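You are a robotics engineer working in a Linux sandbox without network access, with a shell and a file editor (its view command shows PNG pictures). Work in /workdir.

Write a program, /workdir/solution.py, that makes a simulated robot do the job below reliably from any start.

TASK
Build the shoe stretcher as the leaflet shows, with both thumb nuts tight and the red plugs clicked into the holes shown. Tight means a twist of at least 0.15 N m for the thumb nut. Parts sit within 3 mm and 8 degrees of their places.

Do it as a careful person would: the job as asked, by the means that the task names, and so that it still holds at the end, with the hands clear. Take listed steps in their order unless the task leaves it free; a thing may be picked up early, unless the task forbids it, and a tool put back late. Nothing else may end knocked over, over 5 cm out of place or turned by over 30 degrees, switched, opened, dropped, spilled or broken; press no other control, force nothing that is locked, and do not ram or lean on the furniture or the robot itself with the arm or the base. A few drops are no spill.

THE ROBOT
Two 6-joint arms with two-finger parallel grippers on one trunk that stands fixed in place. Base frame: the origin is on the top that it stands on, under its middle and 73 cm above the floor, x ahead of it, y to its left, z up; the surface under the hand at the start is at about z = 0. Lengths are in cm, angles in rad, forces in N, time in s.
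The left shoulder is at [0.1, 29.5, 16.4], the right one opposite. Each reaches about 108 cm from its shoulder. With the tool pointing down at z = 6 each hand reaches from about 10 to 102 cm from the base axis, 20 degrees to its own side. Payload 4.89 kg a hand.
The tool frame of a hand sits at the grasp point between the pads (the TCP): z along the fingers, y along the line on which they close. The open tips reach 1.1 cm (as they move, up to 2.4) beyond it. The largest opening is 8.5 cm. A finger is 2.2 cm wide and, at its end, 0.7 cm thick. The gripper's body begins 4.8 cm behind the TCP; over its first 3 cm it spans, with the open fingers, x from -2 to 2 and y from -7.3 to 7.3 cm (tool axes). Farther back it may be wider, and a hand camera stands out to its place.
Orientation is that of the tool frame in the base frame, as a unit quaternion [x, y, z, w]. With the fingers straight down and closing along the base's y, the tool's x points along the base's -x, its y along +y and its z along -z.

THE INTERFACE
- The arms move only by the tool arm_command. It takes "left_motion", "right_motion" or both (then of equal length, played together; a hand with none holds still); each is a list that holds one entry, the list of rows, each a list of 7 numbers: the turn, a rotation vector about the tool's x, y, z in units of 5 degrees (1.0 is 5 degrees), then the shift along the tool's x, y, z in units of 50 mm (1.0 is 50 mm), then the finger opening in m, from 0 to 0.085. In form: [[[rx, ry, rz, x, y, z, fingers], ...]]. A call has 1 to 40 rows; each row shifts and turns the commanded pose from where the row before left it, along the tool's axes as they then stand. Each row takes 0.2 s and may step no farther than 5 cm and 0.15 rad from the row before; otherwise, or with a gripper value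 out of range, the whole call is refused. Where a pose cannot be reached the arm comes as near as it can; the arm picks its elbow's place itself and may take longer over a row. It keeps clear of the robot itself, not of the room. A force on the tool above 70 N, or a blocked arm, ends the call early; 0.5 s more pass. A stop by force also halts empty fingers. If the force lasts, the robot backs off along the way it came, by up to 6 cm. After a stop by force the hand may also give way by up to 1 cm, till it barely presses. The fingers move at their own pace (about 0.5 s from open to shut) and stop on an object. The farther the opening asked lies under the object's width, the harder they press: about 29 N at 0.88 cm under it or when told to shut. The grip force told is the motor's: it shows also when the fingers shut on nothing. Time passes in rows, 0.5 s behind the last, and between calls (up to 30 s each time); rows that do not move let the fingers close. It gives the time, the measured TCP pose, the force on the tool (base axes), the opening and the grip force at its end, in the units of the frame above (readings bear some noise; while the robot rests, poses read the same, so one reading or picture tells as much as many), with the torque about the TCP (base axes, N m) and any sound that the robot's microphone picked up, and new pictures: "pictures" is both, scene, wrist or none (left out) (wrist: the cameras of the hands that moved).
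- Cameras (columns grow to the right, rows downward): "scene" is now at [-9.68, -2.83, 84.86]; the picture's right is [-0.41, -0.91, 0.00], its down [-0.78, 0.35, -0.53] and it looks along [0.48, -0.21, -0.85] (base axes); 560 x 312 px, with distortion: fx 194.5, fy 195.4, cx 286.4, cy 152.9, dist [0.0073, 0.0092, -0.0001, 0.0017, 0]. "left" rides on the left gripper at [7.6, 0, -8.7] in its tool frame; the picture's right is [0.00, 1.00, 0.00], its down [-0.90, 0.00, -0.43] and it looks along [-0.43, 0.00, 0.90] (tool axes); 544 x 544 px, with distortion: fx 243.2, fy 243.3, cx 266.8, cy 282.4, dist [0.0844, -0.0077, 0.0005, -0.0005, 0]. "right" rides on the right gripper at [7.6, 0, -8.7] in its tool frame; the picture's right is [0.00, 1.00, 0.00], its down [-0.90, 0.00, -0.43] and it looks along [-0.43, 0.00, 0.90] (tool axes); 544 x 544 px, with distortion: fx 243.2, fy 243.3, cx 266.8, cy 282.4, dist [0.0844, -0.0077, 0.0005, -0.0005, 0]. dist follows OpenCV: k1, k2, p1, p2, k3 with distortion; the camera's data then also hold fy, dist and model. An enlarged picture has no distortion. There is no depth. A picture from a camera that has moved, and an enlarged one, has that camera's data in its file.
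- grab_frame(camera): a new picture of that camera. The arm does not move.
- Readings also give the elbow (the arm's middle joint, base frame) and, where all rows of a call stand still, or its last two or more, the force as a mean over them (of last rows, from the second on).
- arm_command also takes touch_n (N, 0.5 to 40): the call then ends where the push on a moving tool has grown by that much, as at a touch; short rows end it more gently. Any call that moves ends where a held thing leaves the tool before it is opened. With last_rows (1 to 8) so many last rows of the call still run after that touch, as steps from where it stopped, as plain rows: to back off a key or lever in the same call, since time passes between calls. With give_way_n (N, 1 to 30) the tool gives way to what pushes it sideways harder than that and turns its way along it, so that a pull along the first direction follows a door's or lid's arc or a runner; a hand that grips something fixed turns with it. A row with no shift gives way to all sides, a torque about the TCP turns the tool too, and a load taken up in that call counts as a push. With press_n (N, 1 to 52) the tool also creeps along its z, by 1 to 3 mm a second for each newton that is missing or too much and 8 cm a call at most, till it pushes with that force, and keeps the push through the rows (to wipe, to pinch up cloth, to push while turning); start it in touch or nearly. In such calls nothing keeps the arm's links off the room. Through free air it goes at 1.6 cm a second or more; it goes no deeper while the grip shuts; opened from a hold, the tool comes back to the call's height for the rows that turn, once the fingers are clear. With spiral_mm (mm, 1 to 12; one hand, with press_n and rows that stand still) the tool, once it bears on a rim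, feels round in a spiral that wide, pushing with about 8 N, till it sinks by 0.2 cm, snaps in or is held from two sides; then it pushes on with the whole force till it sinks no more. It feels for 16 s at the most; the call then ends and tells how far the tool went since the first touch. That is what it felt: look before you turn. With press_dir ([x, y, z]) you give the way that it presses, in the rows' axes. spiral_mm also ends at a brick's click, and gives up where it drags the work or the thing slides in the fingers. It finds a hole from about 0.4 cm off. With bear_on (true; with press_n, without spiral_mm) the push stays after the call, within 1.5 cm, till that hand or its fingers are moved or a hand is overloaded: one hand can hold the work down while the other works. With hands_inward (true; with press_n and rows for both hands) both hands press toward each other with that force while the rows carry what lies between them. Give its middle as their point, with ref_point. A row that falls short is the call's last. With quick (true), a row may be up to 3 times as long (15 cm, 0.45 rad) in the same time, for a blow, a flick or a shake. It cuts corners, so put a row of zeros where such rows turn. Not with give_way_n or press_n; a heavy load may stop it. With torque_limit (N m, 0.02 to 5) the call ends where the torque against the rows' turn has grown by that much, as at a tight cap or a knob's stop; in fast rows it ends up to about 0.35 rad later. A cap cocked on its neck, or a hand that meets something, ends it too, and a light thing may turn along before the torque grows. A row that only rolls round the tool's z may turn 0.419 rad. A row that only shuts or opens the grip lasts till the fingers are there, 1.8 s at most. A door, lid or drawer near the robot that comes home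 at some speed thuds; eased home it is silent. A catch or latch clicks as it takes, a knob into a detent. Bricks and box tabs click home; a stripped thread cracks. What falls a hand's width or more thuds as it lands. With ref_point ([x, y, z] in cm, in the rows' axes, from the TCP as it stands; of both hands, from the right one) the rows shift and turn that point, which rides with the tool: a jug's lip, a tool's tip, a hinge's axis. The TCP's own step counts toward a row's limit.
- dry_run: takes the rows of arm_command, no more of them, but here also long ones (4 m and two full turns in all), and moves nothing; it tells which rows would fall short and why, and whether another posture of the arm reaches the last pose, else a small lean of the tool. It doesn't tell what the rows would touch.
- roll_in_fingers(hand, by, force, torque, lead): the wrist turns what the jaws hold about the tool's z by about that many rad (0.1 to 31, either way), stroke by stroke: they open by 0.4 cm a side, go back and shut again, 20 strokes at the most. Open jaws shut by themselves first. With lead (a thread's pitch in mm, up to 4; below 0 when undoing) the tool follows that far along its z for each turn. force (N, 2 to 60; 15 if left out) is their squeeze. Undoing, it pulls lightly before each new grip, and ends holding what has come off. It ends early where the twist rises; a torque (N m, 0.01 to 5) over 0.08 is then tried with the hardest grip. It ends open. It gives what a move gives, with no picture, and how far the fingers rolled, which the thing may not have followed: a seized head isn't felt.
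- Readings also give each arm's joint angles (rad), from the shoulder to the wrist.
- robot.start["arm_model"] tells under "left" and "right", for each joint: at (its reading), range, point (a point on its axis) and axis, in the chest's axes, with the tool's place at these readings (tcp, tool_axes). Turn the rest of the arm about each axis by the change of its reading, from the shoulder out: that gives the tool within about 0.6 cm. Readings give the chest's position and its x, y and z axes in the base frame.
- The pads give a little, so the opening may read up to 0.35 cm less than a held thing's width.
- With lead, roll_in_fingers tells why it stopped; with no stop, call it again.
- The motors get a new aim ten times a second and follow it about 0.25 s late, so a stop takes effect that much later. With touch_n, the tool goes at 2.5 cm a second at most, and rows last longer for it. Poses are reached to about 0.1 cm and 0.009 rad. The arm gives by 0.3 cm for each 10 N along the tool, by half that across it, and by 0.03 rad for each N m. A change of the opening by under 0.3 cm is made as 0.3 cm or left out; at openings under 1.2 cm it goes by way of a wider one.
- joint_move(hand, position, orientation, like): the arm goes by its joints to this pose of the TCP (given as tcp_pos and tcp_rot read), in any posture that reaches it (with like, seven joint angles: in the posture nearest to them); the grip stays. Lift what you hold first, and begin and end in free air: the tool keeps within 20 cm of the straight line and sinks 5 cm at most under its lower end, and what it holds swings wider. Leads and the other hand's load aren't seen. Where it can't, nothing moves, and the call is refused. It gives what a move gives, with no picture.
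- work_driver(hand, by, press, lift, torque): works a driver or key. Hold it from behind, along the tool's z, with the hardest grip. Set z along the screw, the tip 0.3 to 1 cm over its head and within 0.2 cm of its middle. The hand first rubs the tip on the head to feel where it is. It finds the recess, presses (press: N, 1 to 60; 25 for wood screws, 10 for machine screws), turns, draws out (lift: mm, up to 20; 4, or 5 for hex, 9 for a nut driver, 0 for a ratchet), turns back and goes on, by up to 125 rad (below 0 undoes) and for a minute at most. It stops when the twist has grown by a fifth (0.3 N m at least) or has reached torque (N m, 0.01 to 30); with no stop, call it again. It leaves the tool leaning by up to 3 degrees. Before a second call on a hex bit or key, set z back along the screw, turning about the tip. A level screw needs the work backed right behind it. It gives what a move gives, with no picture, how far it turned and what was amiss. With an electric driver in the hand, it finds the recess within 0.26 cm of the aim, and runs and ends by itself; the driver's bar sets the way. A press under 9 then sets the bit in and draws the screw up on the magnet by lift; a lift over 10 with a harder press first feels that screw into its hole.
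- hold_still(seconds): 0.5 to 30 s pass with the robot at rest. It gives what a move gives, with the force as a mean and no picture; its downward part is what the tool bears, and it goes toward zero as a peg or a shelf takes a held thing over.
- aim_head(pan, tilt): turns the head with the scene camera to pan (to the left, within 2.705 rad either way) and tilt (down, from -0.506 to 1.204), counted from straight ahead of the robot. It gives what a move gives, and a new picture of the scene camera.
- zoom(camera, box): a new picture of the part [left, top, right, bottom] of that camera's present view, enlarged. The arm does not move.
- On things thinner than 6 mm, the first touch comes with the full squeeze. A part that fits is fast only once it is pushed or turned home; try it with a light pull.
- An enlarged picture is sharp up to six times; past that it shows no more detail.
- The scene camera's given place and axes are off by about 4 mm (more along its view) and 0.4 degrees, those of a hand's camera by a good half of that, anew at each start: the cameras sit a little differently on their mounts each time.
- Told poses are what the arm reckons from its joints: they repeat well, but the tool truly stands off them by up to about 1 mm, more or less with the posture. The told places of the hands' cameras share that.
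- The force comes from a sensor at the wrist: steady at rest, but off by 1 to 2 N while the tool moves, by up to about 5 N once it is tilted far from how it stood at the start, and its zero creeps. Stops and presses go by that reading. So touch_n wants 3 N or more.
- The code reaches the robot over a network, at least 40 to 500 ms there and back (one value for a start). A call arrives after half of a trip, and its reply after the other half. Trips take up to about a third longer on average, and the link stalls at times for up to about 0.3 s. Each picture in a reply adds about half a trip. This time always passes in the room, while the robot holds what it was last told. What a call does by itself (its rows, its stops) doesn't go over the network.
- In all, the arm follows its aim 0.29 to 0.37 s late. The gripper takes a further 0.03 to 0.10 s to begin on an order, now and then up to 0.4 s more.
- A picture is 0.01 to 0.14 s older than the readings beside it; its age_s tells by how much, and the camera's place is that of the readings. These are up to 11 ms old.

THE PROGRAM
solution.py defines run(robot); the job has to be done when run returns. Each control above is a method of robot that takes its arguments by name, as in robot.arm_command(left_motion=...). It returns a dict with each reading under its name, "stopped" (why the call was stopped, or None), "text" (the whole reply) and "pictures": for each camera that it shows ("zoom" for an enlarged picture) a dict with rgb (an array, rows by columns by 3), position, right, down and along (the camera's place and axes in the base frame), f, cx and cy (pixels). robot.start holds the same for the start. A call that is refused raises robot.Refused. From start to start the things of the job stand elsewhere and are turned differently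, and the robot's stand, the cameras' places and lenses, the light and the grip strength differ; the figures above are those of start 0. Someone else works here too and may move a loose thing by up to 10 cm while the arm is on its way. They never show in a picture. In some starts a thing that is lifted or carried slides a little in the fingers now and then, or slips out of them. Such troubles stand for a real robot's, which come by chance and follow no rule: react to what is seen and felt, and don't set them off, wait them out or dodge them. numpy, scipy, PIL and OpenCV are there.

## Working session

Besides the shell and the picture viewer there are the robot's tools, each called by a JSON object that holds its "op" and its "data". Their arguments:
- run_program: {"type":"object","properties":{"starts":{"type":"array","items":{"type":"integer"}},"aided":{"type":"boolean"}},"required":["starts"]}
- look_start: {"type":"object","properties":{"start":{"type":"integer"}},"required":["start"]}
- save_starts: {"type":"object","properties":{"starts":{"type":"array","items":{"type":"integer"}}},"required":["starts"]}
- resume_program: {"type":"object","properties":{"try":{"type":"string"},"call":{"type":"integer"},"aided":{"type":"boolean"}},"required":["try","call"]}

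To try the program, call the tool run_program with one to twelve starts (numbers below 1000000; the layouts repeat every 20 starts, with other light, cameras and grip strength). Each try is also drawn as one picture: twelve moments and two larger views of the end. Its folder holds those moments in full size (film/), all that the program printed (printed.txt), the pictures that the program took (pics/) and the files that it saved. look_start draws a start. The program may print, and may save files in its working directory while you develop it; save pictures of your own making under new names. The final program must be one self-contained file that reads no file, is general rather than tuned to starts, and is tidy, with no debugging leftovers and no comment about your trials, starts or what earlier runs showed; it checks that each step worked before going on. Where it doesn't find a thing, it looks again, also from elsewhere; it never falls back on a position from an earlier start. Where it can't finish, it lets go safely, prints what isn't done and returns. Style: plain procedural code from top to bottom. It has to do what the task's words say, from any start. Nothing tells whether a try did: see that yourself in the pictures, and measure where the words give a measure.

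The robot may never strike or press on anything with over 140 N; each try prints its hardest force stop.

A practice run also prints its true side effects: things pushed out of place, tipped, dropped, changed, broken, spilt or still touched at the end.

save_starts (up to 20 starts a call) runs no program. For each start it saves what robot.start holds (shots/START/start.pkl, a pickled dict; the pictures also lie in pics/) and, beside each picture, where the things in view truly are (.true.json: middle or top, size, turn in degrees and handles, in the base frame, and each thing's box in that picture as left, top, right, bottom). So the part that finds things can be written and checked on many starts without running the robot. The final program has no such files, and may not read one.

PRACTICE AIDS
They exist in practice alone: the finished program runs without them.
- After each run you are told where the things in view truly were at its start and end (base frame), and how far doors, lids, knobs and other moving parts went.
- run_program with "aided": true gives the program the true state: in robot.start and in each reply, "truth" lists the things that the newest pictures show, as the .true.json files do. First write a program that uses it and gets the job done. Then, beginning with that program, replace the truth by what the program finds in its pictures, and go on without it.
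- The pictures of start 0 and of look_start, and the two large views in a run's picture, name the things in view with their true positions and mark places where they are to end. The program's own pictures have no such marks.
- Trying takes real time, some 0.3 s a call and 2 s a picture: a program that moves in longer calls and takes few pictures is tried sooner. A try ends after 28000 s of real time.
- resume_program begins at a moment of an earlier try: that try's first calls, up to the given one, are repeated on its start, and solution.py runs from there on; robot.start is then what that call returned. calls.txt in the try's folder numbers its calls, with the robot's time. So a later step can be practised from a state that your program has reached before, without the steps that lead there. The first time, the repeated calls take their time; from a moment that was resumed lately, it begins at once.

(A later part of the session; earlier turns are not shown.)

```bash
cd /workdir && grep -n -A32 "== fit_half" runs/013_start6/log.txt | head -50 | cut -c1-330; echo;  grep -n -A45 "== fit_nut nut 2" runs/013_start17/log.txt | head -60 | cut -c1-330; grep "search.*nut" runs/013_start17/log.txt | cut -c1-300 | head
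```

```text
121:== fit_half left half 1 [149s]
122-== take left left half [149s]
123-== inspect left left half [149s]
124-   #91 t129 L 12  [31.49 32.51 16.24] y8.9 F[-0.07, 0.64, -0.34] T[0.04, -0.01, -0.02] w1.96 g0.1 
125-  fit020 v[37] left half q 0.61 [23.44 37.06  1.17] yaw -85.5 lean [ 0.8 -0.6] | moved [-0.11  0.01 -0.54] [-1.3  0.8  0.1] | true-fit [-0.02 -0.08 -0.11] yaw -85.0 tilt 0
126-   #93 dry left hand would fall short: row 4 (row 4: the arm would meet the robot's body; short by 2.2 cm and 0.0 rad; another posture of the arm reaches the last pose)
127-   #94 dry left hand would fall short: row 4 (row 4: the arm would meet the robot's body; short by 2.2 cm and 0.0 rad; another posture of the arm reaches the last pose)
128-   #95 dry left hand would fall short: row 4 (row 4: the arm would meet the robot's body; short by 2.2 cm and 0.0 rad; another posture of the arm reaches the last pose)
129-   #96 dry left hand would fall short: row 4 (row 4: the arm would meet the robot's body; short by 2.2 cm and 0.0 rad; another posture of the arm reaches the last pose)
130-   #97 dry left hand would fall short: row 4 (row 4: the arm would meet the robot's body; short by 2.2 cm and 0.0 rad; another posture of the arm reaches the last pose)
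131-   #98 dry left hand would fall short: row 4 (row 4: the arm would meet the robot's body; short by 2.2 cm and 0.0 rad; another posture of the arm reaches the last pose)
132-== take right left half [154s]
133-== inspect right left half [154s]
134-   #99 t132 L 10  [38.09 51.95 28.13] y-0.0 F[0.1, 0.07, 0.2] T[0.11, 0.05, -0.01] w1.96 g0.0 
135-   #100 dry right hand would fall short: row 3, 4 (row 3: the arm would meet the other arm; short by 12.6 cm and 0.157 rad; another posture of the arm reaches the last pose)
136-   #101 dry right hand would fall short: row 4, 5 (row 4: the arm would meet the other arm; short by 15.7 cm and 0.401 rad; no clear posture reaches the last pose from here)
137-   #103 t139 R 26  [31.62 30.93 15.62] y-2.9 F[0.16, -0.04, 0.38] T[0.07, 0.03, 0.02] w8.51 g0.0 
138-  fit021 v[38] left half q 0.73 [23.4  37.24  1.03] yaw -85.6 lean [0.3 0.1] | moved [-0.2  -0.01 -0.07] [-0.   0.3 -0.1] | true-fit [ 0.01 -0.27  0.  ] yaw -85.0 tilt 0
139-   #105 dry right hand would fall short: row 2, 3, 4, 5, 6, 7 (row 2: the arm would meet the other arm; short by 2.1 cm and 0.419 rad; another posture of the arm reaches the last pose)
140-   #106 dry right hand would fall short: row 3, 4, 5, 6 (row 3: the arm would meet the other arm; short by 4.2 cm and 0.716 rad; another posture of the arm reaches the last pose)
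141-   #107 dry right hand would fall short: row 2, 3, 4, 5, 6, 7 (row 2: the arm would meet the other arm; short by 2.1 cm and 0.419 rad; another posture of the arm reaches the last pose)
142-   #108 dry right hand would fall short: row 3, 4, 5, 6 (row 3: the arm would meet the other arm; short by 4.2 cm and 0.716 rad; another posture of the arm reaches the last pose)
143-   #109 dry right hand would fall short: row 2, 3, 4, 5, 6, 7 (row 2: the arm would meet the other arm; short by 2.1 cm and 0.419 rad; another posture of the arm reaches the last pose)
144-   #110 dry right hand would fall short: row 3, 4, 5, 6 (row 3: the arm would meet the other arm; short by 4.2 cm and 0.716 rad; another posture of the arm reaches the last pose)
145-PRINT fit_half: the right hand has no grip on the left half
146-== clear_hands [163s]
147-   #111 t141 L 1  [38.07 51.94 28.13] y-0.0 F[0.34, -0.42, 0.05] T[0.04, 0.06, -0.01] w2.77 g0.1 
148-   #112 t142 L 3  [38.05 51.93 28.22] y-0.0 F[-0.02, -0.31, -0.38] T[0.09, 0.0, -0.01] w2.77 g0.1 
149-   #113 t143 R 1  [31.62 30.92 15.62] y-2.9 F[0.28, -0.65, 0.36] T[0.06, 0.03, 0.02] w8.51 g0.1 
150-   #114 t144 R 3  [31.63 30.9  15.72] y-2.9 F[0.22, -0.39, 0.44] T[0.06, 0.02, 0.01] w8.51 g0.0 
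151:== fit_half left half 1 [165s]
152-== take left left half [165s]
153-== inspect left left half [165s]
154-   #115 t150 R 26  [ 37.97 -51.98  28.04] y-0.1 F[0.07, -0.32, 0.33] T[-0.07, 0.05, 0.01] w8.51 g0.1 
155-   #117 t153 L 10  [31.52 32.82 15.35] y9.4 F[-0.05, -0.48, -0.95] T[0.05, 0.02, 0.0] w2.77 g0.0 
156-  fit022 v[39] left half q 0.63 [23.44 37.06  1.15] yaw -85.4 lean [ 0.7 -0.5] | moved [0.17 0.02 0.16] [0.6 0.7 0.1] | true-fit [-0.02 -0.08 -0.09] yaw -85.0 tilt 0
157-   #119 dry left hand would fall short: row 4 (row 4: the arm would meet the robot's body; short by 1.9 cm and 0.0 rad; another posture of the arm reaches the last pose)
158-   #120 dry left hand would fall short: row 4 (row 4: the arm would meet the robot's body; short by 1.9 cm and 0.0 rad; another posture of the arm reaches the last pose)
159-   #121 dry left hand would fall short: row 4 (row 4: the arm would meet the robot's body; short by 1.9 cm and 0.0 rad; another posture of the arm reaches the last pose)
160-   #122 dry left hand would fall short: row 4 (row 4: the arm would meet the robot's body; short by 1.9 cm and 0.0 rad; another posture of the arm reaches the last pose)
161-   #123 dry left hand would fall short: row 4 (row 4: the arm would meet the robot's body; short by 1.9 cm and 0.0 rad; another posture of the arm reaches the last pose)
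162-   #124 dry left hand would fall short: row 4 (row 4: the arm would meet the robot's body; short by 1.9 cm and 0.0 rad; another posture of the arm reaches the last pose)
163-== take right left half [172s]
164-== inspect right left half [172s]
165-   #125 t157 L 10  [38.03 52.   28.09] y0.5 F[-0.17, 0.03, -0.35] T[0.07, -0.07, 0.01] w2.77 g0.1 
166-   #126 dry right hand would fall short: row 3, 4 (row 3: the arm would meet the other arm; short by 12.7 cm and 0.175 rad; another posture of the arm reaches the last pose)
167-   #127 dry right hand would fall short: row 4, 5 (row 4: the arm would meet the other arm; short by 15.8 cm and 0.401 rad; no clear posture reaches the last pose from here)
168-   #129 t163 R 26  [31.63 30.88 15.5 ] y-2.7 F[-0.02, 0.12, 0.09] T[0.04, 0.02, 0.02] w8.51 g0.2 
169-  fit023 v[40] left half q 0.74 [23.39 37.22  1.02] yaw -85.5 lean [0.4 0.1] | moved [-0.19 -0.01 -0.07] [-0.1  0.4 -0.1] | true-fit [ 0.01 -0.25  0.02] yaw -85.0 tilt 0
170-   #131 dry right hand would fall short: row 2, 3, 4, 5, 6, 7 (row 2: the arm would meet the other arm; short by 2.3 cm and 0.454 rad; another posture of the arm reaches the last pose)

299:== fit_nut nut 2 -1 [1083s]
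300-== find nut 2 [1083s]
301-   #239 t591 R 21  [ 38.11 -51.99  28.1 ] y0.5 F[0.0, -0.97, 0.45] T[0.08, 0.01, 0.02] w3.35 g0.0 
302-   #241 t596 L 19  [41.97 27.03 29.96] y-0.3 F[-1.42, 0.14, -0.35] T[0.0, -0.16, 0.0] w4.45 g0.0 
303-  search v69 nut 2: 0.35 [10.72 36.93  1.68] yaw 116.1 lean [-64.5 -14.6] ; 0.31 [11.12 37.62  1.66] yaw 151.2 lean [-23.1 -46.9] ; 0.23 [10.2  37.82  0.93] yaw -0.6 lean [-0.4 -0.3]  | true-fit [  7.62 -14.35  -0.97] yaw 129.0 tilt 44
304-  search v70 nut 2: 0.19 [ 9.54 37.87  2.34] yaw 151.4 lean [-36.9 -65.5] FLIP ; 0.18 [10.56 37.38  2.14] yaw 167.0 lean [-22.6 -83. ] ; 0.18 [ 9.74 38.03  2.16] yaw -46.0 lean [62.9 57.2]  | true-fit [  8.07 -14.33  -1.16] yaw 129.0 tilt 44
305-  search v71 nut 2: 0.41 [19.08 23.03  1.16] yaw 145.8 lean [-16.1 -42.9] ; 0.38 [19.08 23.03  1.16] yaw 132.6 lean [-16.2 -42.7] ; 0.38 [19.09 23.04  1.17] yaw 157.2 lean [-15.3 -43. ]  | true-fit [-0.41 -0.   -0.64] yaw 129.0 tilt 44
306-== take left nut 2 [1092s]
307-== inspect left nut 2 [1092s]
308-   #246 t602 L 10  [25.66 20.64 14.05] y-19.6 F[-0.96, 0.46, 0.06] T[-0.07, -0.13, 0.01] w4.45 g0.0 
309-  fit063 v[72] nut q 0.76 [18.79 23.01  0.71] yaw 145.5 lean [-15.7 -42.3] | moved [ 0.47  0.2  -0.12] [-0.  -0.7 -0.3] | true-fit [-0.13  0.01 -0.21] yaw 129.0 tilt 44
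310-   #248 dry left hand would fall short: row 2, 3, 4, 5 (row 2: the arm would meet the robot's body; short by 4.8 cm and 0.401 rad; another posture of the arm reaches the last pose)
311-   #249 dry left hand would fall short: row 2, 3, 4, 5 (row 2: the arm would meet the robot's body; short by 5.4 cm and 0.471 rad; another posture of the arm reaches the last pose)
312-   #250 dry left hand would fall short: row 3, 4, 5, 6 (row 3: the arm would meet the robot's body; short by 4.8 cm and 0.541 rad; another posture of the arm reaches the last pose)
313-   #251 dry left hand would fall short: row 3, 4, 5, 6 (row 3: the arm would meet the robot's body; short by 4.9 cm and 0.593 rad; another posture of the arm reaches the last pose)
314-   #252 dry left hand would fall short: row 3, 4, 5, 6 (row 3: the arm would meet the robot's body; short by 4.9 cm and 0.733 rad; another posture of the arm reaches the last pose)
315-   #253 dry left hand would fall short: row 3, 4, 5, 6 (row 3: the arm would meet the robot's body; short by 4.9 cm and 0.803 rad; another posture of the arm reaches the last pose)
316-   #254 dry left hand would fall short: row 3, 4, 5, 6 (row 3: the arm would meet the robot's body; short by 4.9 cm and 0.977 rad; another posture of the arm reaches the last pose)
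317-   #255 dry left hand would fall short: row 3, 4, 5, 6, 7, 8 (row 3: the arm would meet the robot's body; short by 1.7 cm and 0.367 rad; another posture of the arm reaches the last pose)
318-   #256 dry left hand would fall short: row 3, 4, 5, 6, 7, 8 (row 3: the arm would meet the robot's body; short by 1.6 cm and 0.401 rad; another posture of the arm reaches the last pose)
319-   #257 dry left hand would fall short: row 3, 4, 5, 6, 7, 8 (row 3: the arm would meet the robot's body; short by 1.7 cm and 0.454 rad; another posture of the arm reaches the last pose)
320-   #258 dry left hand would fall short: row 2, 3, 4, 5 (row 2: the arm would meet the robot's body; short by 4.8 cm and 0.401 rad; another posture of the arm reaches the last pose)
321-   #259 dry left hand would fall short: row 2, 3, 4, 5 (row 2: the arm would meet the robot's body; short by 5.4 cm and 0.471 rad; another posture of the arm reaches the last pose)
322-== take right nut 2 [1101s]
323-== inspect right nut 2 [1101s]
324-   #260 t609 L 14  [38.09 51.89 28.06] y-0.2 F[-0.65, 1.17, 0.28] T[-0.13, -0.11, 0.01] w4.45 g0.0 
325-   #261 dry right hand would fall short: row 3, 4 (row 3: the arm would meet the other arm; short by 11.5 cm and 0.157 rad; no clear posture reaches the last pose from here)
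326-   #262 dry right hand would fall short: row 4, 5 (row 4: the arm would meet the other arm; short by 12.5 cm and 0.349 rad; no clear posture reaches the last pose from here)
327-   #263 dry right hand would fall short: row 3, 4 (row 3: the arm would meet the other arm; short by 1.8 cm and 0.0 rad; no clear posture reaches the last pose from here; it does with the tool turned by [0.0, 0.2
328-   #264 dry right hand would fall short: row 5, 6 (row 5: the arm would meet the other arm; short by 6.1 cm and 0.279 rad; no clear posture reaches the last pose from here)
329-   #265 dry right hand would fall short: row 3, 4 (row 3: the arm would meet the other arm; short by 1.8 cm and 0.035 rad; no clear posture reaches the last pose from here; it does with the tool turned by [0.105,
330-   #266 dry right hand would fall short: row 3, 4 (row 3: the arm would meet the other arm; short by 6.8 cm and 0.105 rad; no clear posture reaches the last pose from here)
331-   #267 dry right hand would fall short: row 4, 5 (row 4: the arm would meet the other arm; short by 6.2 cm and 0.192 rad; no clear posture reaches the last pose from here)
332-   #268 dry right hand would fall short: row 3, 4 (row 3: the arm would meet the other arm; short by 6.2 cm and 0.0 rad; no clear posture reaches the last pose from here)
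333-   #269 dry right hand would fall short: row 5, 6 (row 5: the arm would meet the other arm; short by 7.3 cm and 0.332 rad; no clear posture reaches the last pose from here)
334-   #270 dry right hand would fall short: row 3, 4 (row 3: the arm would meet the other arm; short by 9.1 cm and 0.14 rad; no clear posture reaches the last pose from here)
335-   #271 dry right hand would fall short: row 3, 4 (row 3: the arm would meet the other arm; short by 14.0 cm and 0.175 rad; no clear posture reaches the last pose from here)
336-   #272 dry right hand would fall short: row 4, 5 (row 4: the arm would meet the other arm; short by 17.8 cm and 0.471 rad; no clear posture reaches the last pose from here)
337-   #274 t618 R 24  [32.47 22.87 12.72] y-1.6 F[0.22, 0.15, 0.3] T[0.06, 0.07, 0.02] w3.35 g0.0 
338-   #275 t620 R 3  [32.17 22.85 12.5 ] y-1.1 F[0.19, -0.37, 0.55] T[0.06, 0.04, 0.01] w3.35 g0.0 
339-  fit064 v[73] nut q 0.74 [18.69 23.1   0.61] yaw 145.4 lean [-16.  -41.5] | moved [ 0.18 -0.02  0.02] [ 0.6 -0.5 -0.2] | true-fit [-0.03 -0.08 -0.11] yaw 129.0 tilt 44
340-   #277 dry right hand would fall short: row 2, 3, 4, 5, 6 (row 2: the arm would meet the other arm; short by 5.2 cm and 0.436 rad; another posture of the arm reaches the last pose)
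341-   #278 dry right hand would fall short: row 2, 3, 4, 5, 6, 7 (row 2: the arm would meet the other arm; short by 3.4 cm and 0.384 rad; another posture of the arm reaches the last pose)
342-   #279 dry right hand would fall short: row 2, 3, 4, 5 (row 2: the arm would meet the other arm; short by 13.5 cm and 0.82 rad; another posture of the arm reaches the last pose)
343-   #280 dry right hand would fall short: row 2, 3, 4, 5, 6, 7, 8 (row 2: the arm would meet the other arm; short by 1.1 cm and 0.157 rad; another posture of the arm reaches the last pose)
344-   #281 dry right hand would fall short: row 2, 3, 4, 5 (row 2: the arm would meet the other arm; short by 13.7 cm and 0.681 rad; another posture of the arm reaches the last pose)
--
358:== fit_nut nut 2 -1 [1126s]
359-== take left nut 2 [1126s]
360-== inspect left nut 2 [1126s]
361-   #293 t634 R 24  [ 38.25 -51.96  27.67] y0.3 F[-0.03, -0.51, 0.39] T[-0.05, 0.04, 0.01] w4.17 g0.0 
362-   #294 t636 R 3  [ 37.96 -52.08  27.96] y-0.1 F[0.13, -0.11, 0.23] T[0.02, 0.09, 0.0] w4.17 g0.1 
363-   #296 t640 L 14  [25.39 20.67 13.42] y-19.9 F[-1.12, 0.27, -0.01] T[-0.1, -0.13, 0.0] w5.23 g0.1 
364-  fit065 v[74] nut q 0.79 [18.79 23.06  0.45] yaw 146.3 lean [-14.7 -41.7] | moved [ 0.03  0.01 -0.19] [-1.1 -0.5  0.6] | true-fit [-0.13 -0.02  0.05] yaw 129.0 tilt 44
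365-   #298 dry left hand would fall short: row 2, 3, 4, 5 (row 2: the arm would meet the robot's body; short by 4.7 cm and 0.401 rad; another posture of the arm reaches the last pose)
366-   #299 dry left hand would fall short: row 2, 3, 4, 5 (row 2: the arm would meet the robot's body; short by 5.2 cm and 0.471 rad; another posture of the arm reaches the last pose)
367-   #300 dry left hand would fall short: row 3, 4, 5, 6 (row 3: the arm would meet the robot's body; short by 4.7 cm and 0.524 rad; another posture of the arm reaches the last pose)
368-   #301 dry left hand would fall short: row 3, 4, 5, 6 (row 3: the arm would meet the robot's body; short by 4.8 cm and 0.611 rad; another posture of the arm reaches the last pose)
369-   #302 dry left hand would fall short: row 3, 4, 5, 6 (row 3: the arm would meet the robot's body; short by 4.7 cm and 0.75 rad; another posture of the arm reaches the last pose)
370-   #303 dry left hand would fall short: row 3, 4, 5, 6 (row 3: the arm would meet the robot's body; short by 4.8 cm and 0.82 rad; another posture of the arm reaches the last pose)
  search v1 nut 1: 0.48 [35.06 -1.43  0.92] yaw 2.3 lean [-0.1  0.4] ; 0.44 [34.93 -1.58  0.75] yaw 28.8 lean [-1.   5.6] ; 0.39 [34.82 -1.42  1.  ] yaw -60.1 lean [25.4 14.5]  | true-fit [-0.16  0.13  0.08] yaw 180.0 tilt 0
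  search v2 nut 1: 0.45 [35.23 -2.17  1.47] yaw 109.7 lean [-53.3 -19.4] ; 0.45 [34.93 -1.4   0.89] yaw 2.5 lean [-0.3 -0.4] ; 0.42 [35.08 -1.29  0.78] yaw -156.9 lean [ 1.1 -6.9]  | true-fit [-0.13  0.32 -0.16] yaw 180.0 tilt 0
  search v1 nut 1: 0.48 [35.06 -1.43  0.92] yaw 2.3 lean [-0.1  0.4] ; 0.44 [34.93 -1.58  0.75] yaw 28.8 lean [-1.   5.6] ; 0.39 [34.82 -1.42  1.  ] yaw -60.1 lean [25.4 14.5]  | true-fit [-0.16  0.13  0.08] yaw 180.0 tilt 0
  search v16 nut 1: 0.57 [35.08 -1.43  0.95] yaw -0.4 lean [ 0.1 -0. ] ; 0.48 [34.96 -1.46  0.93] yaw 31.8 lean [-0.9  4.3] ; 0.45 [34.96 -1.28  1.14] yaw -2.5 lean [1.  5.7]  | true-fit [-0.18  0.13  0.05] yaw 180.0 tilt 0
  search v1 nut 2: 0.29 [19.09 22.91  1.22] yaw 155.7 lean [-13.6 -34. ] ; 0.24 [19.02 22.69  1.25] yaw 133.8 lean [-27.  -34.8] ; 0.23 [19.2  22.69  2.16] yaw -32.6 lean [58.9 64.1] FLIP  | true-fit [-0.5   0.13 -0.79] yaw 129.0 tilt 44
  search v2 nut 2: 0.33 [ 22.34 -23.55   2.04] yaw -165.6 lean [  0.8 -82.7] ; 0.31 [ 22.   -23.31   0.96] yaw -0.7 lean [-0.2 -0.1] ; 0.23 [ 21.04 -23.02   2.18] yaw 93.1 lean [-35.5 -82.4] FLIP  | true-fit [13.26 22.26 -0.43] yaw 180.0 tilt 0
  search v2 nut 2: 0.33 [ 22.34 -23.55   2.04] yaw -165.6 lean [  0.8 -82.7] ; 0.31 [ 22.   -23.31   0.96] yaw -0.7 lean [-0.2 -0.1] ; 0.24 [ 20.53 -23.66   1.87] yaw 7.2 lean [-16.8  73.6]  | true-fit [13.26 22.26 -0.43] yaw 180.0 tilt 0
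  search v17 nut 2: 0.29 [ 22.32 -24.19   0.99] yaw 0.1 lean [ 0. -0.] ; 0.25 [ 21.75 -23.21   1.65] yaw -64.9 lean [53.9 19.1] ; 0.25 [ 20.94 -23.56   2.31] yaw -175.4 lean [  5.  -77.5] FLIP  | true-fit [12.58 22.89  0.01] yaw 180.0 tilt 0
  search v18 nut 2: 0.14 [ 10.85 -37.28   1.91] yaw -175.1 lean [ 14.6 -74.7] ; 0.14 [ 10.85 -37.26   1.91] yaw -168.5 lean [ 23.1 -71.1] ; 0.12 [ 11.47 -36.49   1.41] yaw -90.3 lean [ 35.8 -11.6]  | true-fit [24.72 36.11 -0.38] yaw 180.0 tilt 0
  search v19 nut 2: 0.29 [ 22.32 -24.19   0.97] yaw -0.3 lean [ 0.  -0.1] ; 0.25 [ 21.74 -23.2    1.63] yaw -64.5 lean [54.1 19.4] ; 0.25 [ 21.7 -24.    1.5] yaw 60.0 lean [-36.2  21.5]  | true-fit [12.58 22.89  0.03] yaw 180.0 tilt 0
```

```bash
cd /workdir && wc -l src/*.py dev/*.py && cat src/10_geometry.py src/20_models.py
```

```text
  173 src/10_geometry.py
   97 src/20_models.py
  162 src/30_motion.py
  148 src/40_fitting.py
  126 src/50_search.py
  246 src/60_parts.py
  229 src/70_handling.py
  192 src/80_task.py
   53 dev/base.py
   73 dev/debug.py
   41 dev/explore1.py
   18 dev/explore2.py
   22 dev/explore3.py
   99 dev/lib1.py
   10 dev/mj.py
   48 dev/models_p.py
   10 dev/mont.py
   88 dev/motion0.py
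   28 dev/off.py
   15 dev/tri.py
   83 dev/vis0.py
 1961 total
from types import SimpleNamespace as Record

import cv2
import numpy as np
from numpy.linalg import inv, norm
from scipy.optimize import least_squares
from scipy.spatial import ConvexHull
from scipy.spatial.transform import Rotation

# ---------------------------------------------------------------- poses

UP = np.array([0.0, 0.0, 1.0])
DOWN = np.diag([-1.0, 1.0, -1.0])


def turn(vector):
    return Rotation.from_rotvec(vector).as_matrix()


def turn_vector(matrix):
    return Rotation.from_matrix(matrix).as_rotvec()


def frame(position=(0, 0, 0), rotation=np.eye(3)):
    pose = np.eye(4)
    pose[:3, :3], pose[:3, 3] = rotation, position
    return pose


def flat(position, yaw=0.0):
    return frame(position, turn(UP * yaw))


def nudge(vector):
    """The pose that a six-vector (shift, rotation vector) stands for."""
    return frame(vector[:3], turn(vector[3:]))


def six(pose):
    return np.r_[pose[:3, 3], turn_vector(pose[:3, :3])]


def shifted(pose, shift):
    return frame(pose[:3, 3] + shift, pose[:3, :3])


def apply(pose, points):
    return np.asarray(points, float) @ pose[:3, :3].T + pose[:3, 3]


def unit(vectors):
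    return vectors / np.maximum(norm(vectors, axis=-1, keepdims=True), 1e-9)


def wrap(angle):
    return (angle + np.pi) % (2 * np.pi) - np.pi


def yaw_of(pose):
    return np.arctan2(pose[1, 0], pose[0, 0])


def swing(a, b):
    """The smallest rotation vector that turns direction a into direction b."""
    axis = np.cross(a, b)
    return unit(axis) * np.arctan2(norm(axis), np.dot(a, b))


def gap(a, b):
    """Distance and angle between two poses."""
    return norm(a[:3, 3] - b[:3, 3]), norm(turn_vector(a[:3, :3].T @ b[:3, :3]))


# ---------------------------------------------------------------- shapes

def box(xs, ys, zs):
    return np.array([(x, y, z) for x in xs for y in ys for z in zs], float)


def lathe(profile, centre=(0, 0, 0), along_x=False, sides=20):
    """Points of a round body; profile lists (height, radius)."""
    angles = np.arange(sides) * 2 * np.pi / sides
    points = np.array([(r * np.cos(a), r * np.sin(a), h) for h, r in profile for a in angles])
    return (points[:, [2, 0, 1]] if along_x else points) + centre


def cut(points, normal, level):
    """Points of that part of a convex body which lies beyond a plane."""
    points = points[ConvexHull(points).vertices]
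    height = points @ normal - level
    kept, lost = height >= 0, height < 0
    share = height[kept, None] / (height[kept, None] - height[lost])
    crossings = points[kept, None] + (points[lost] - points[kept, None]) * share[..., None]
    return np.vstack([points[kept], crossings.reshape(-1, 3)])


def depth_in(planes, points):
    return -(points @ planes[:, :3].T + planes[:, 3]).max(axis=-1)


def hull_edges(hull, spacing):
    """Samples of a hull's edges: point, tangent, both face normals and length."""
    samples = []
    for i, corners in enumerate(hull.simplices):
        for k, j in enumerate(hull.neighbors[i]):
            n1, n2 = hull.equations[i, :3], hull.equations[j, :3]
            if j > i and n1 @ n2 < 0.99995:
                a, b = hull.points[np.delete(corners, k)]
                length = norm(b - a)
                count = max(1, round(length / spacing))
                samples += [(*(a + (b - a) * (s + 0.5) / count), *((b - a) / length), *n1, *n2,
                             length / count) for s in range(count)]
    return np.array(samples)


def hull_skin(hull, count):
    """Evenly spread points on a hull, with their normals."""
    corners = hull.points[hull.simplices]
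    area = norm(np.cross(corners[:, 1] - corners[:, 0], corners[:, 2] - corners[:, 0]), axis=1)
    chosen = np.searchsorted(np.cumsum(area), (np.arange(count) + 0.5) / count * area.sum())
    mix = np.random.default_rng(0).dirichlet([1, 1, 1], count)
    return np.einsum("nk,nkd->nd", mix, corners[chosen]), hull.equations[chosen, :3]


def shape(solids, holes=(), spacing=0.25):
    """A model made of convex solids (points, colour, weight of its edges) and holes (centre, radius, axis z)."""
    hulls = [ConvexHull(points) for points, _, _ in solids]
    planes = [np.unique(hull.equations.round(5), axis=0) for hull in hulls]
    edges, skin = [], []
    for index, (hull, (_, colour, weight)) in enumerate(zip(hulls, solids)):
        rim = hull_edges(hull, spacing)
        spots, normals = hull_skin(hull, int(hull.area * 3) + 8)
        for other in planes[:index] + planes[index + 1:]:
            point, n1, n2 = rim[:, 0:3], rim[:, 6:9], rim[:, 9:12]
            rim = rim[np.maximum(depth_in(other, point + 0.06 * n1 - 0.02 * n2),
                                 depth_in(other, point + 0.06 * n2 - 0.02 * n1)) < 0]
            free = depth_in(other, spots + 0.03 * normals) < 0
            spots, normals = spots[free], normals[free]
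        rim[:, 12] *= weight / spacing
        edges.append(np.column_stack([rim, np.zeros(len(rim))]))
        skin.append(np.column_stack([spots, normals, np.full(len(spots), colour)]))
    skin = np.vstack(skin)
    for centre, radius, side in holes:
        angles = np.arange(16) * np.pi / 8
        edges.append([(*(centre + radius * np.array([np.cos(a), np.sin(a), 0])), -np.sin(a), np.cos(a), 0,
                       *UP * side, *UP * side, 2, 1) for a in angles])
        skin = skin[norm(skin[:, :3] - centre, axis=1) > radius + 0.1]
    edges = np.vstack(edges)
    pieces = [hull.points[hull.vertices] for hull in hulls]
    corners = np.vstack(pieces)
    n1, n2 = edges[:, 6:9], edges[:, 9:12]
    return Record(planes=planes, pieces=pieces, corners=corners, middle=(corners.min(0) + corners.max(0)) / 2,
                  point=edges[:, 0:3], tangent=edges[:, 3:6], n1=n1, n2=n2, weight=edges[:, 12],
                  is_hole=edges[:, 13] > 0, sharp=((n1 * n2).sum(1) < 0.8) | (edges[:, 13] > 0),
                  skin=skin[:, :3], skin_normal=skin[:, 3:6], colour=skin[:, 6].astype(int),
                  solids=list(solids), holes=list(holes))


def obstacle(pieces):
    """A model that only takes up room."""
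    return Record(pieces=pieces, planes=[np.unique(ConvexHull(points).equations.round(5), axis=0) for points in pieces])


def hidden(points, eye, model, margin=-0.02):
    """Which points the model, grown by margin, hides from the eye (all in the model's frame)."""
    result = np.zeros(len(points), bool)
    for planes in model.planes:
        start = points @ planes[:, :3].T + planes[:, 3] - margin
        rate = planes[:, :3] @ eye + planes[:, 3] - margin - start
        cross = -start / np.where(np.abs(rate) < 1e-9, 1e-9, rate)
        result |= (np.where(rate < 0, cross, 0).max(1).clip(0) < np.where(rate >= 0, cross, 1).min(1).clip(max=1))
    return result


# ---------------------------------------------------------------- the parts (cm)

BLUE, WOOD, BRASS, GREY, RED = range(5)
BOARD_TOP = 1.0
STUD_Y, STUD_TOP = 2.1, 5.9
HEEL_PIN_X, HEEL_PIN_TOP = -9.2, 4.4
KNOB = np.array([-16.3, 0, 1.56])
SEAT = 0.38
HUMP, TOE_TOP, PLATE_THICK = 4.2, 2.6, 0.3
PLUG_HOLES = [(5.8, 0.5), (8.4, 0.0), (10.9, -0.6)]
PLUG_PIN = 0.9


def spindle_model():
    """Origin between the studs at foot level, x toward the toe."""
    solids = []
    for side in (1, -1):
        solids += [(lathe([(0.3, 0.29), (5.75, 0.3), (STUD_TOP, 0.2)], (0, side * STUD_Y, 0)), GREY, 1),
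                   (lathe([(0.3, 0.3), (0.82, 0.3), (1.07, 0.15)], (7, side * 2, 0)), GREY, 1)]
    return shape(solids + [
        (lathe([(2.5, 0.35), (4.2, 0.35), (HEEL_PIN_TOP, 0.23)], (HEEL_PIN_X, 0, 0)), GREY, 1),
        (box((-1.36, 1.36), (-3.09, 3.09), (0, 0.3)), GREY, 1),
        (box((6.13, 7.89), (-2.8, 2.8), (0, 0.3)), GREY, 1),
        (box((-7.62, 6.13), (-0.45, 0.45), (0, 0.3)), GREY, 1),
        (box((-10.79, -7.62), (-0.59, 0.59), (0, 2.5)), GREY, 1),
        (box((6.23, 9.17), (-0.39, 0.39), (0.49, 2.27)), BRASS, 1),
        (lathe([(-14.48, 0.36), (6.23, 0.36)], (0, 0, KNOB[2]), True), GREY, 0.3),
        (lathe([(-18.25, 0.94), (-17.56, 1.55), (-15.06, 1.4), (-14.48, 0.5)], (0, 0, KNOB[2]), True), GREY, 0.5)])


def half_model(side):
    """Origin at the foot of the stud hole, x toward the toe; side is 1 for the left half, -1 for the right."""
    def loft(sections):
        points = []
        for x, outer, top in sections:
            wide, tall = min(1, (outer + 1.6) / 2), min(1, top / TOE_TOP)
            points += [(x, side * y, z) for y, z in [
                (-1.6, 0), (-1.6, top - 0.1), (-1.5, top), (outer - 0.55 * wide, top),
                (outer - 0.17 * wide, top - 0.42 * tall), (outer, top - 1.21 * tall), (outer, 0.89 * tall),
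                (outer - 0.23 * wide, 0)]]
        return np.array(points), WOOD, 0.5

    rear = loft([(-2, 1.47, 4), (-1.6, 1.52, HUMP), (2.03, 2.03, HUMP), (4.43, 2.3, TOE_TOP)])
    toe = loft([(4.43, 2.3, TOE_TOP), (6.78, 2.32, TOE_TOP), (9.11, 1.99, TOE_TOP), (11.31, 1.21, TOE_TOP),
                (12.65, 0.32, 2.31), (13.49, -0.69, 1.54)])
    return shape([rear, toe], [((0, 0, HUMP), 0.35, 1)] + [((x, side * y, TOE_TOP), 0.29, 1) for x, y in PLUG_HOLES])


def heel_model():
    """Origin at the foot of the hole, x toward the flat face."""
    points = list(lathe([(4.1, 0.42)], sides=8))
    for z, r, front in [(0, 2.4, 2.1), (0.42, 2.6, 2.39), (2.22, 2.6, 2.39), (3.32, 2.46, 2.22), (3.9, 2.19, 2.02)]:
        points += [(-0.2 - r * np.sin(a), r * np.cos(a), z) for a in np.linspace(0, np.pi, 13)]
        points += [(x, side * y, z) for x, y in [(front - 0.2, r), (front, r - 0.2)] for side in (1, -1)]
    pieces = [cut(np.array(points), normal, level) for normal, level in [(UP, 2.2), ([0, 1, 0], 0.7), ([0, -1, 0], 0.7)]]
    return shape([(piece, WOOD, 0.5) for piece in pieces], [((0, 0, 4.1), 0.4, 1)])


def plate_model():
    ends = np.vstack([lathe([(0, 1.4), (PLATE_THICK, 1.4)], (0, side * 1.94, 0)) for side in (1, -1)])
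    return shape([(ends, BRASS, 1)], [((0, side * STUD_Y, PLATE_THICK), 0.37, 1) for side in (1, -1)])


def nut_model():
    return shape([(lathe([(0.44, 1.16), (1.4, 1.16)], sides=36), GREY, 1), (lathe([(0, 0.65), (0.44, 0.65)]), GREY, 1)],
                 [((0, 0, 1.4), 0.33, 1)])


def plug_model():
    """Origin under the head."""
    return shape([(lathe([(0, 0.85), (0.73, 0.85), (1.12, 0.66), (1.34, 0.31)], sides=28), RED, 1),
                  (lathe([(-PLUG_PIN, 0.25), (0, 0.25)]), RED, 0.2)])


MODELS = {"spindle": spindle_model(), "left half": half_model(1), "right half": half_model(-1), "heel": heel_model(),
          "plate": plate_model(), "nut": nut_model(), "plug": plug_model(),
          "block": shape([(box((-7, 7), (-2.5, 2.5), (0, 1.8)), WOOD, 1)])}
LEAFLET = obstacle([np.array([(x, y, z) for x, z in [(0, 0), (15.3, 26.5), (19.3, 0)] for y in (-21.5, 21.5)])])
DRAWING = np.array([4.0, -15.0, 7.0])


def tip_reach(opening):
    """How far the fingertips stand beyond the TCP."""
    return np.interp(opening, [0, 2, 3.5, 5, 6.5, 8.5], [2.41, 2.44, 2.32, 2.14, 1.82, 1.12])


def gripper_model(opening):
    """Palm, pads and links of a gripper, in the tool frame."""
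    tip, inner = tip_reach(opening), opening / 2
    solids = [box((-3.8, 3.8), (-4.5, 4.5), (-16, -7.5)), box((-1.6, 1.6), (-4.5, 4.5), (-7.5, -5.2))]
    for mirror in ([1, 1, 1], [1, -1, 1]):
        solids.append(box((-1.1, 1.1), (inner, inner + 0.72), (tip - 3.8, tip)) * mirror)
        solids.append(np.vstack([box((-0.9, 0.9), (inner + 0.3, inner + 1.3), [tip - 0.8]),
                                 box((-1.4, 1.4), (inner + 0.3, inner + 2.8), [tip - 4.4]),
                                 box((-2, 2), (0.3 + inner / 2, 4.8 + inner / 2), [-5.5])]) * mirror)
    return obstacle(solids)
```

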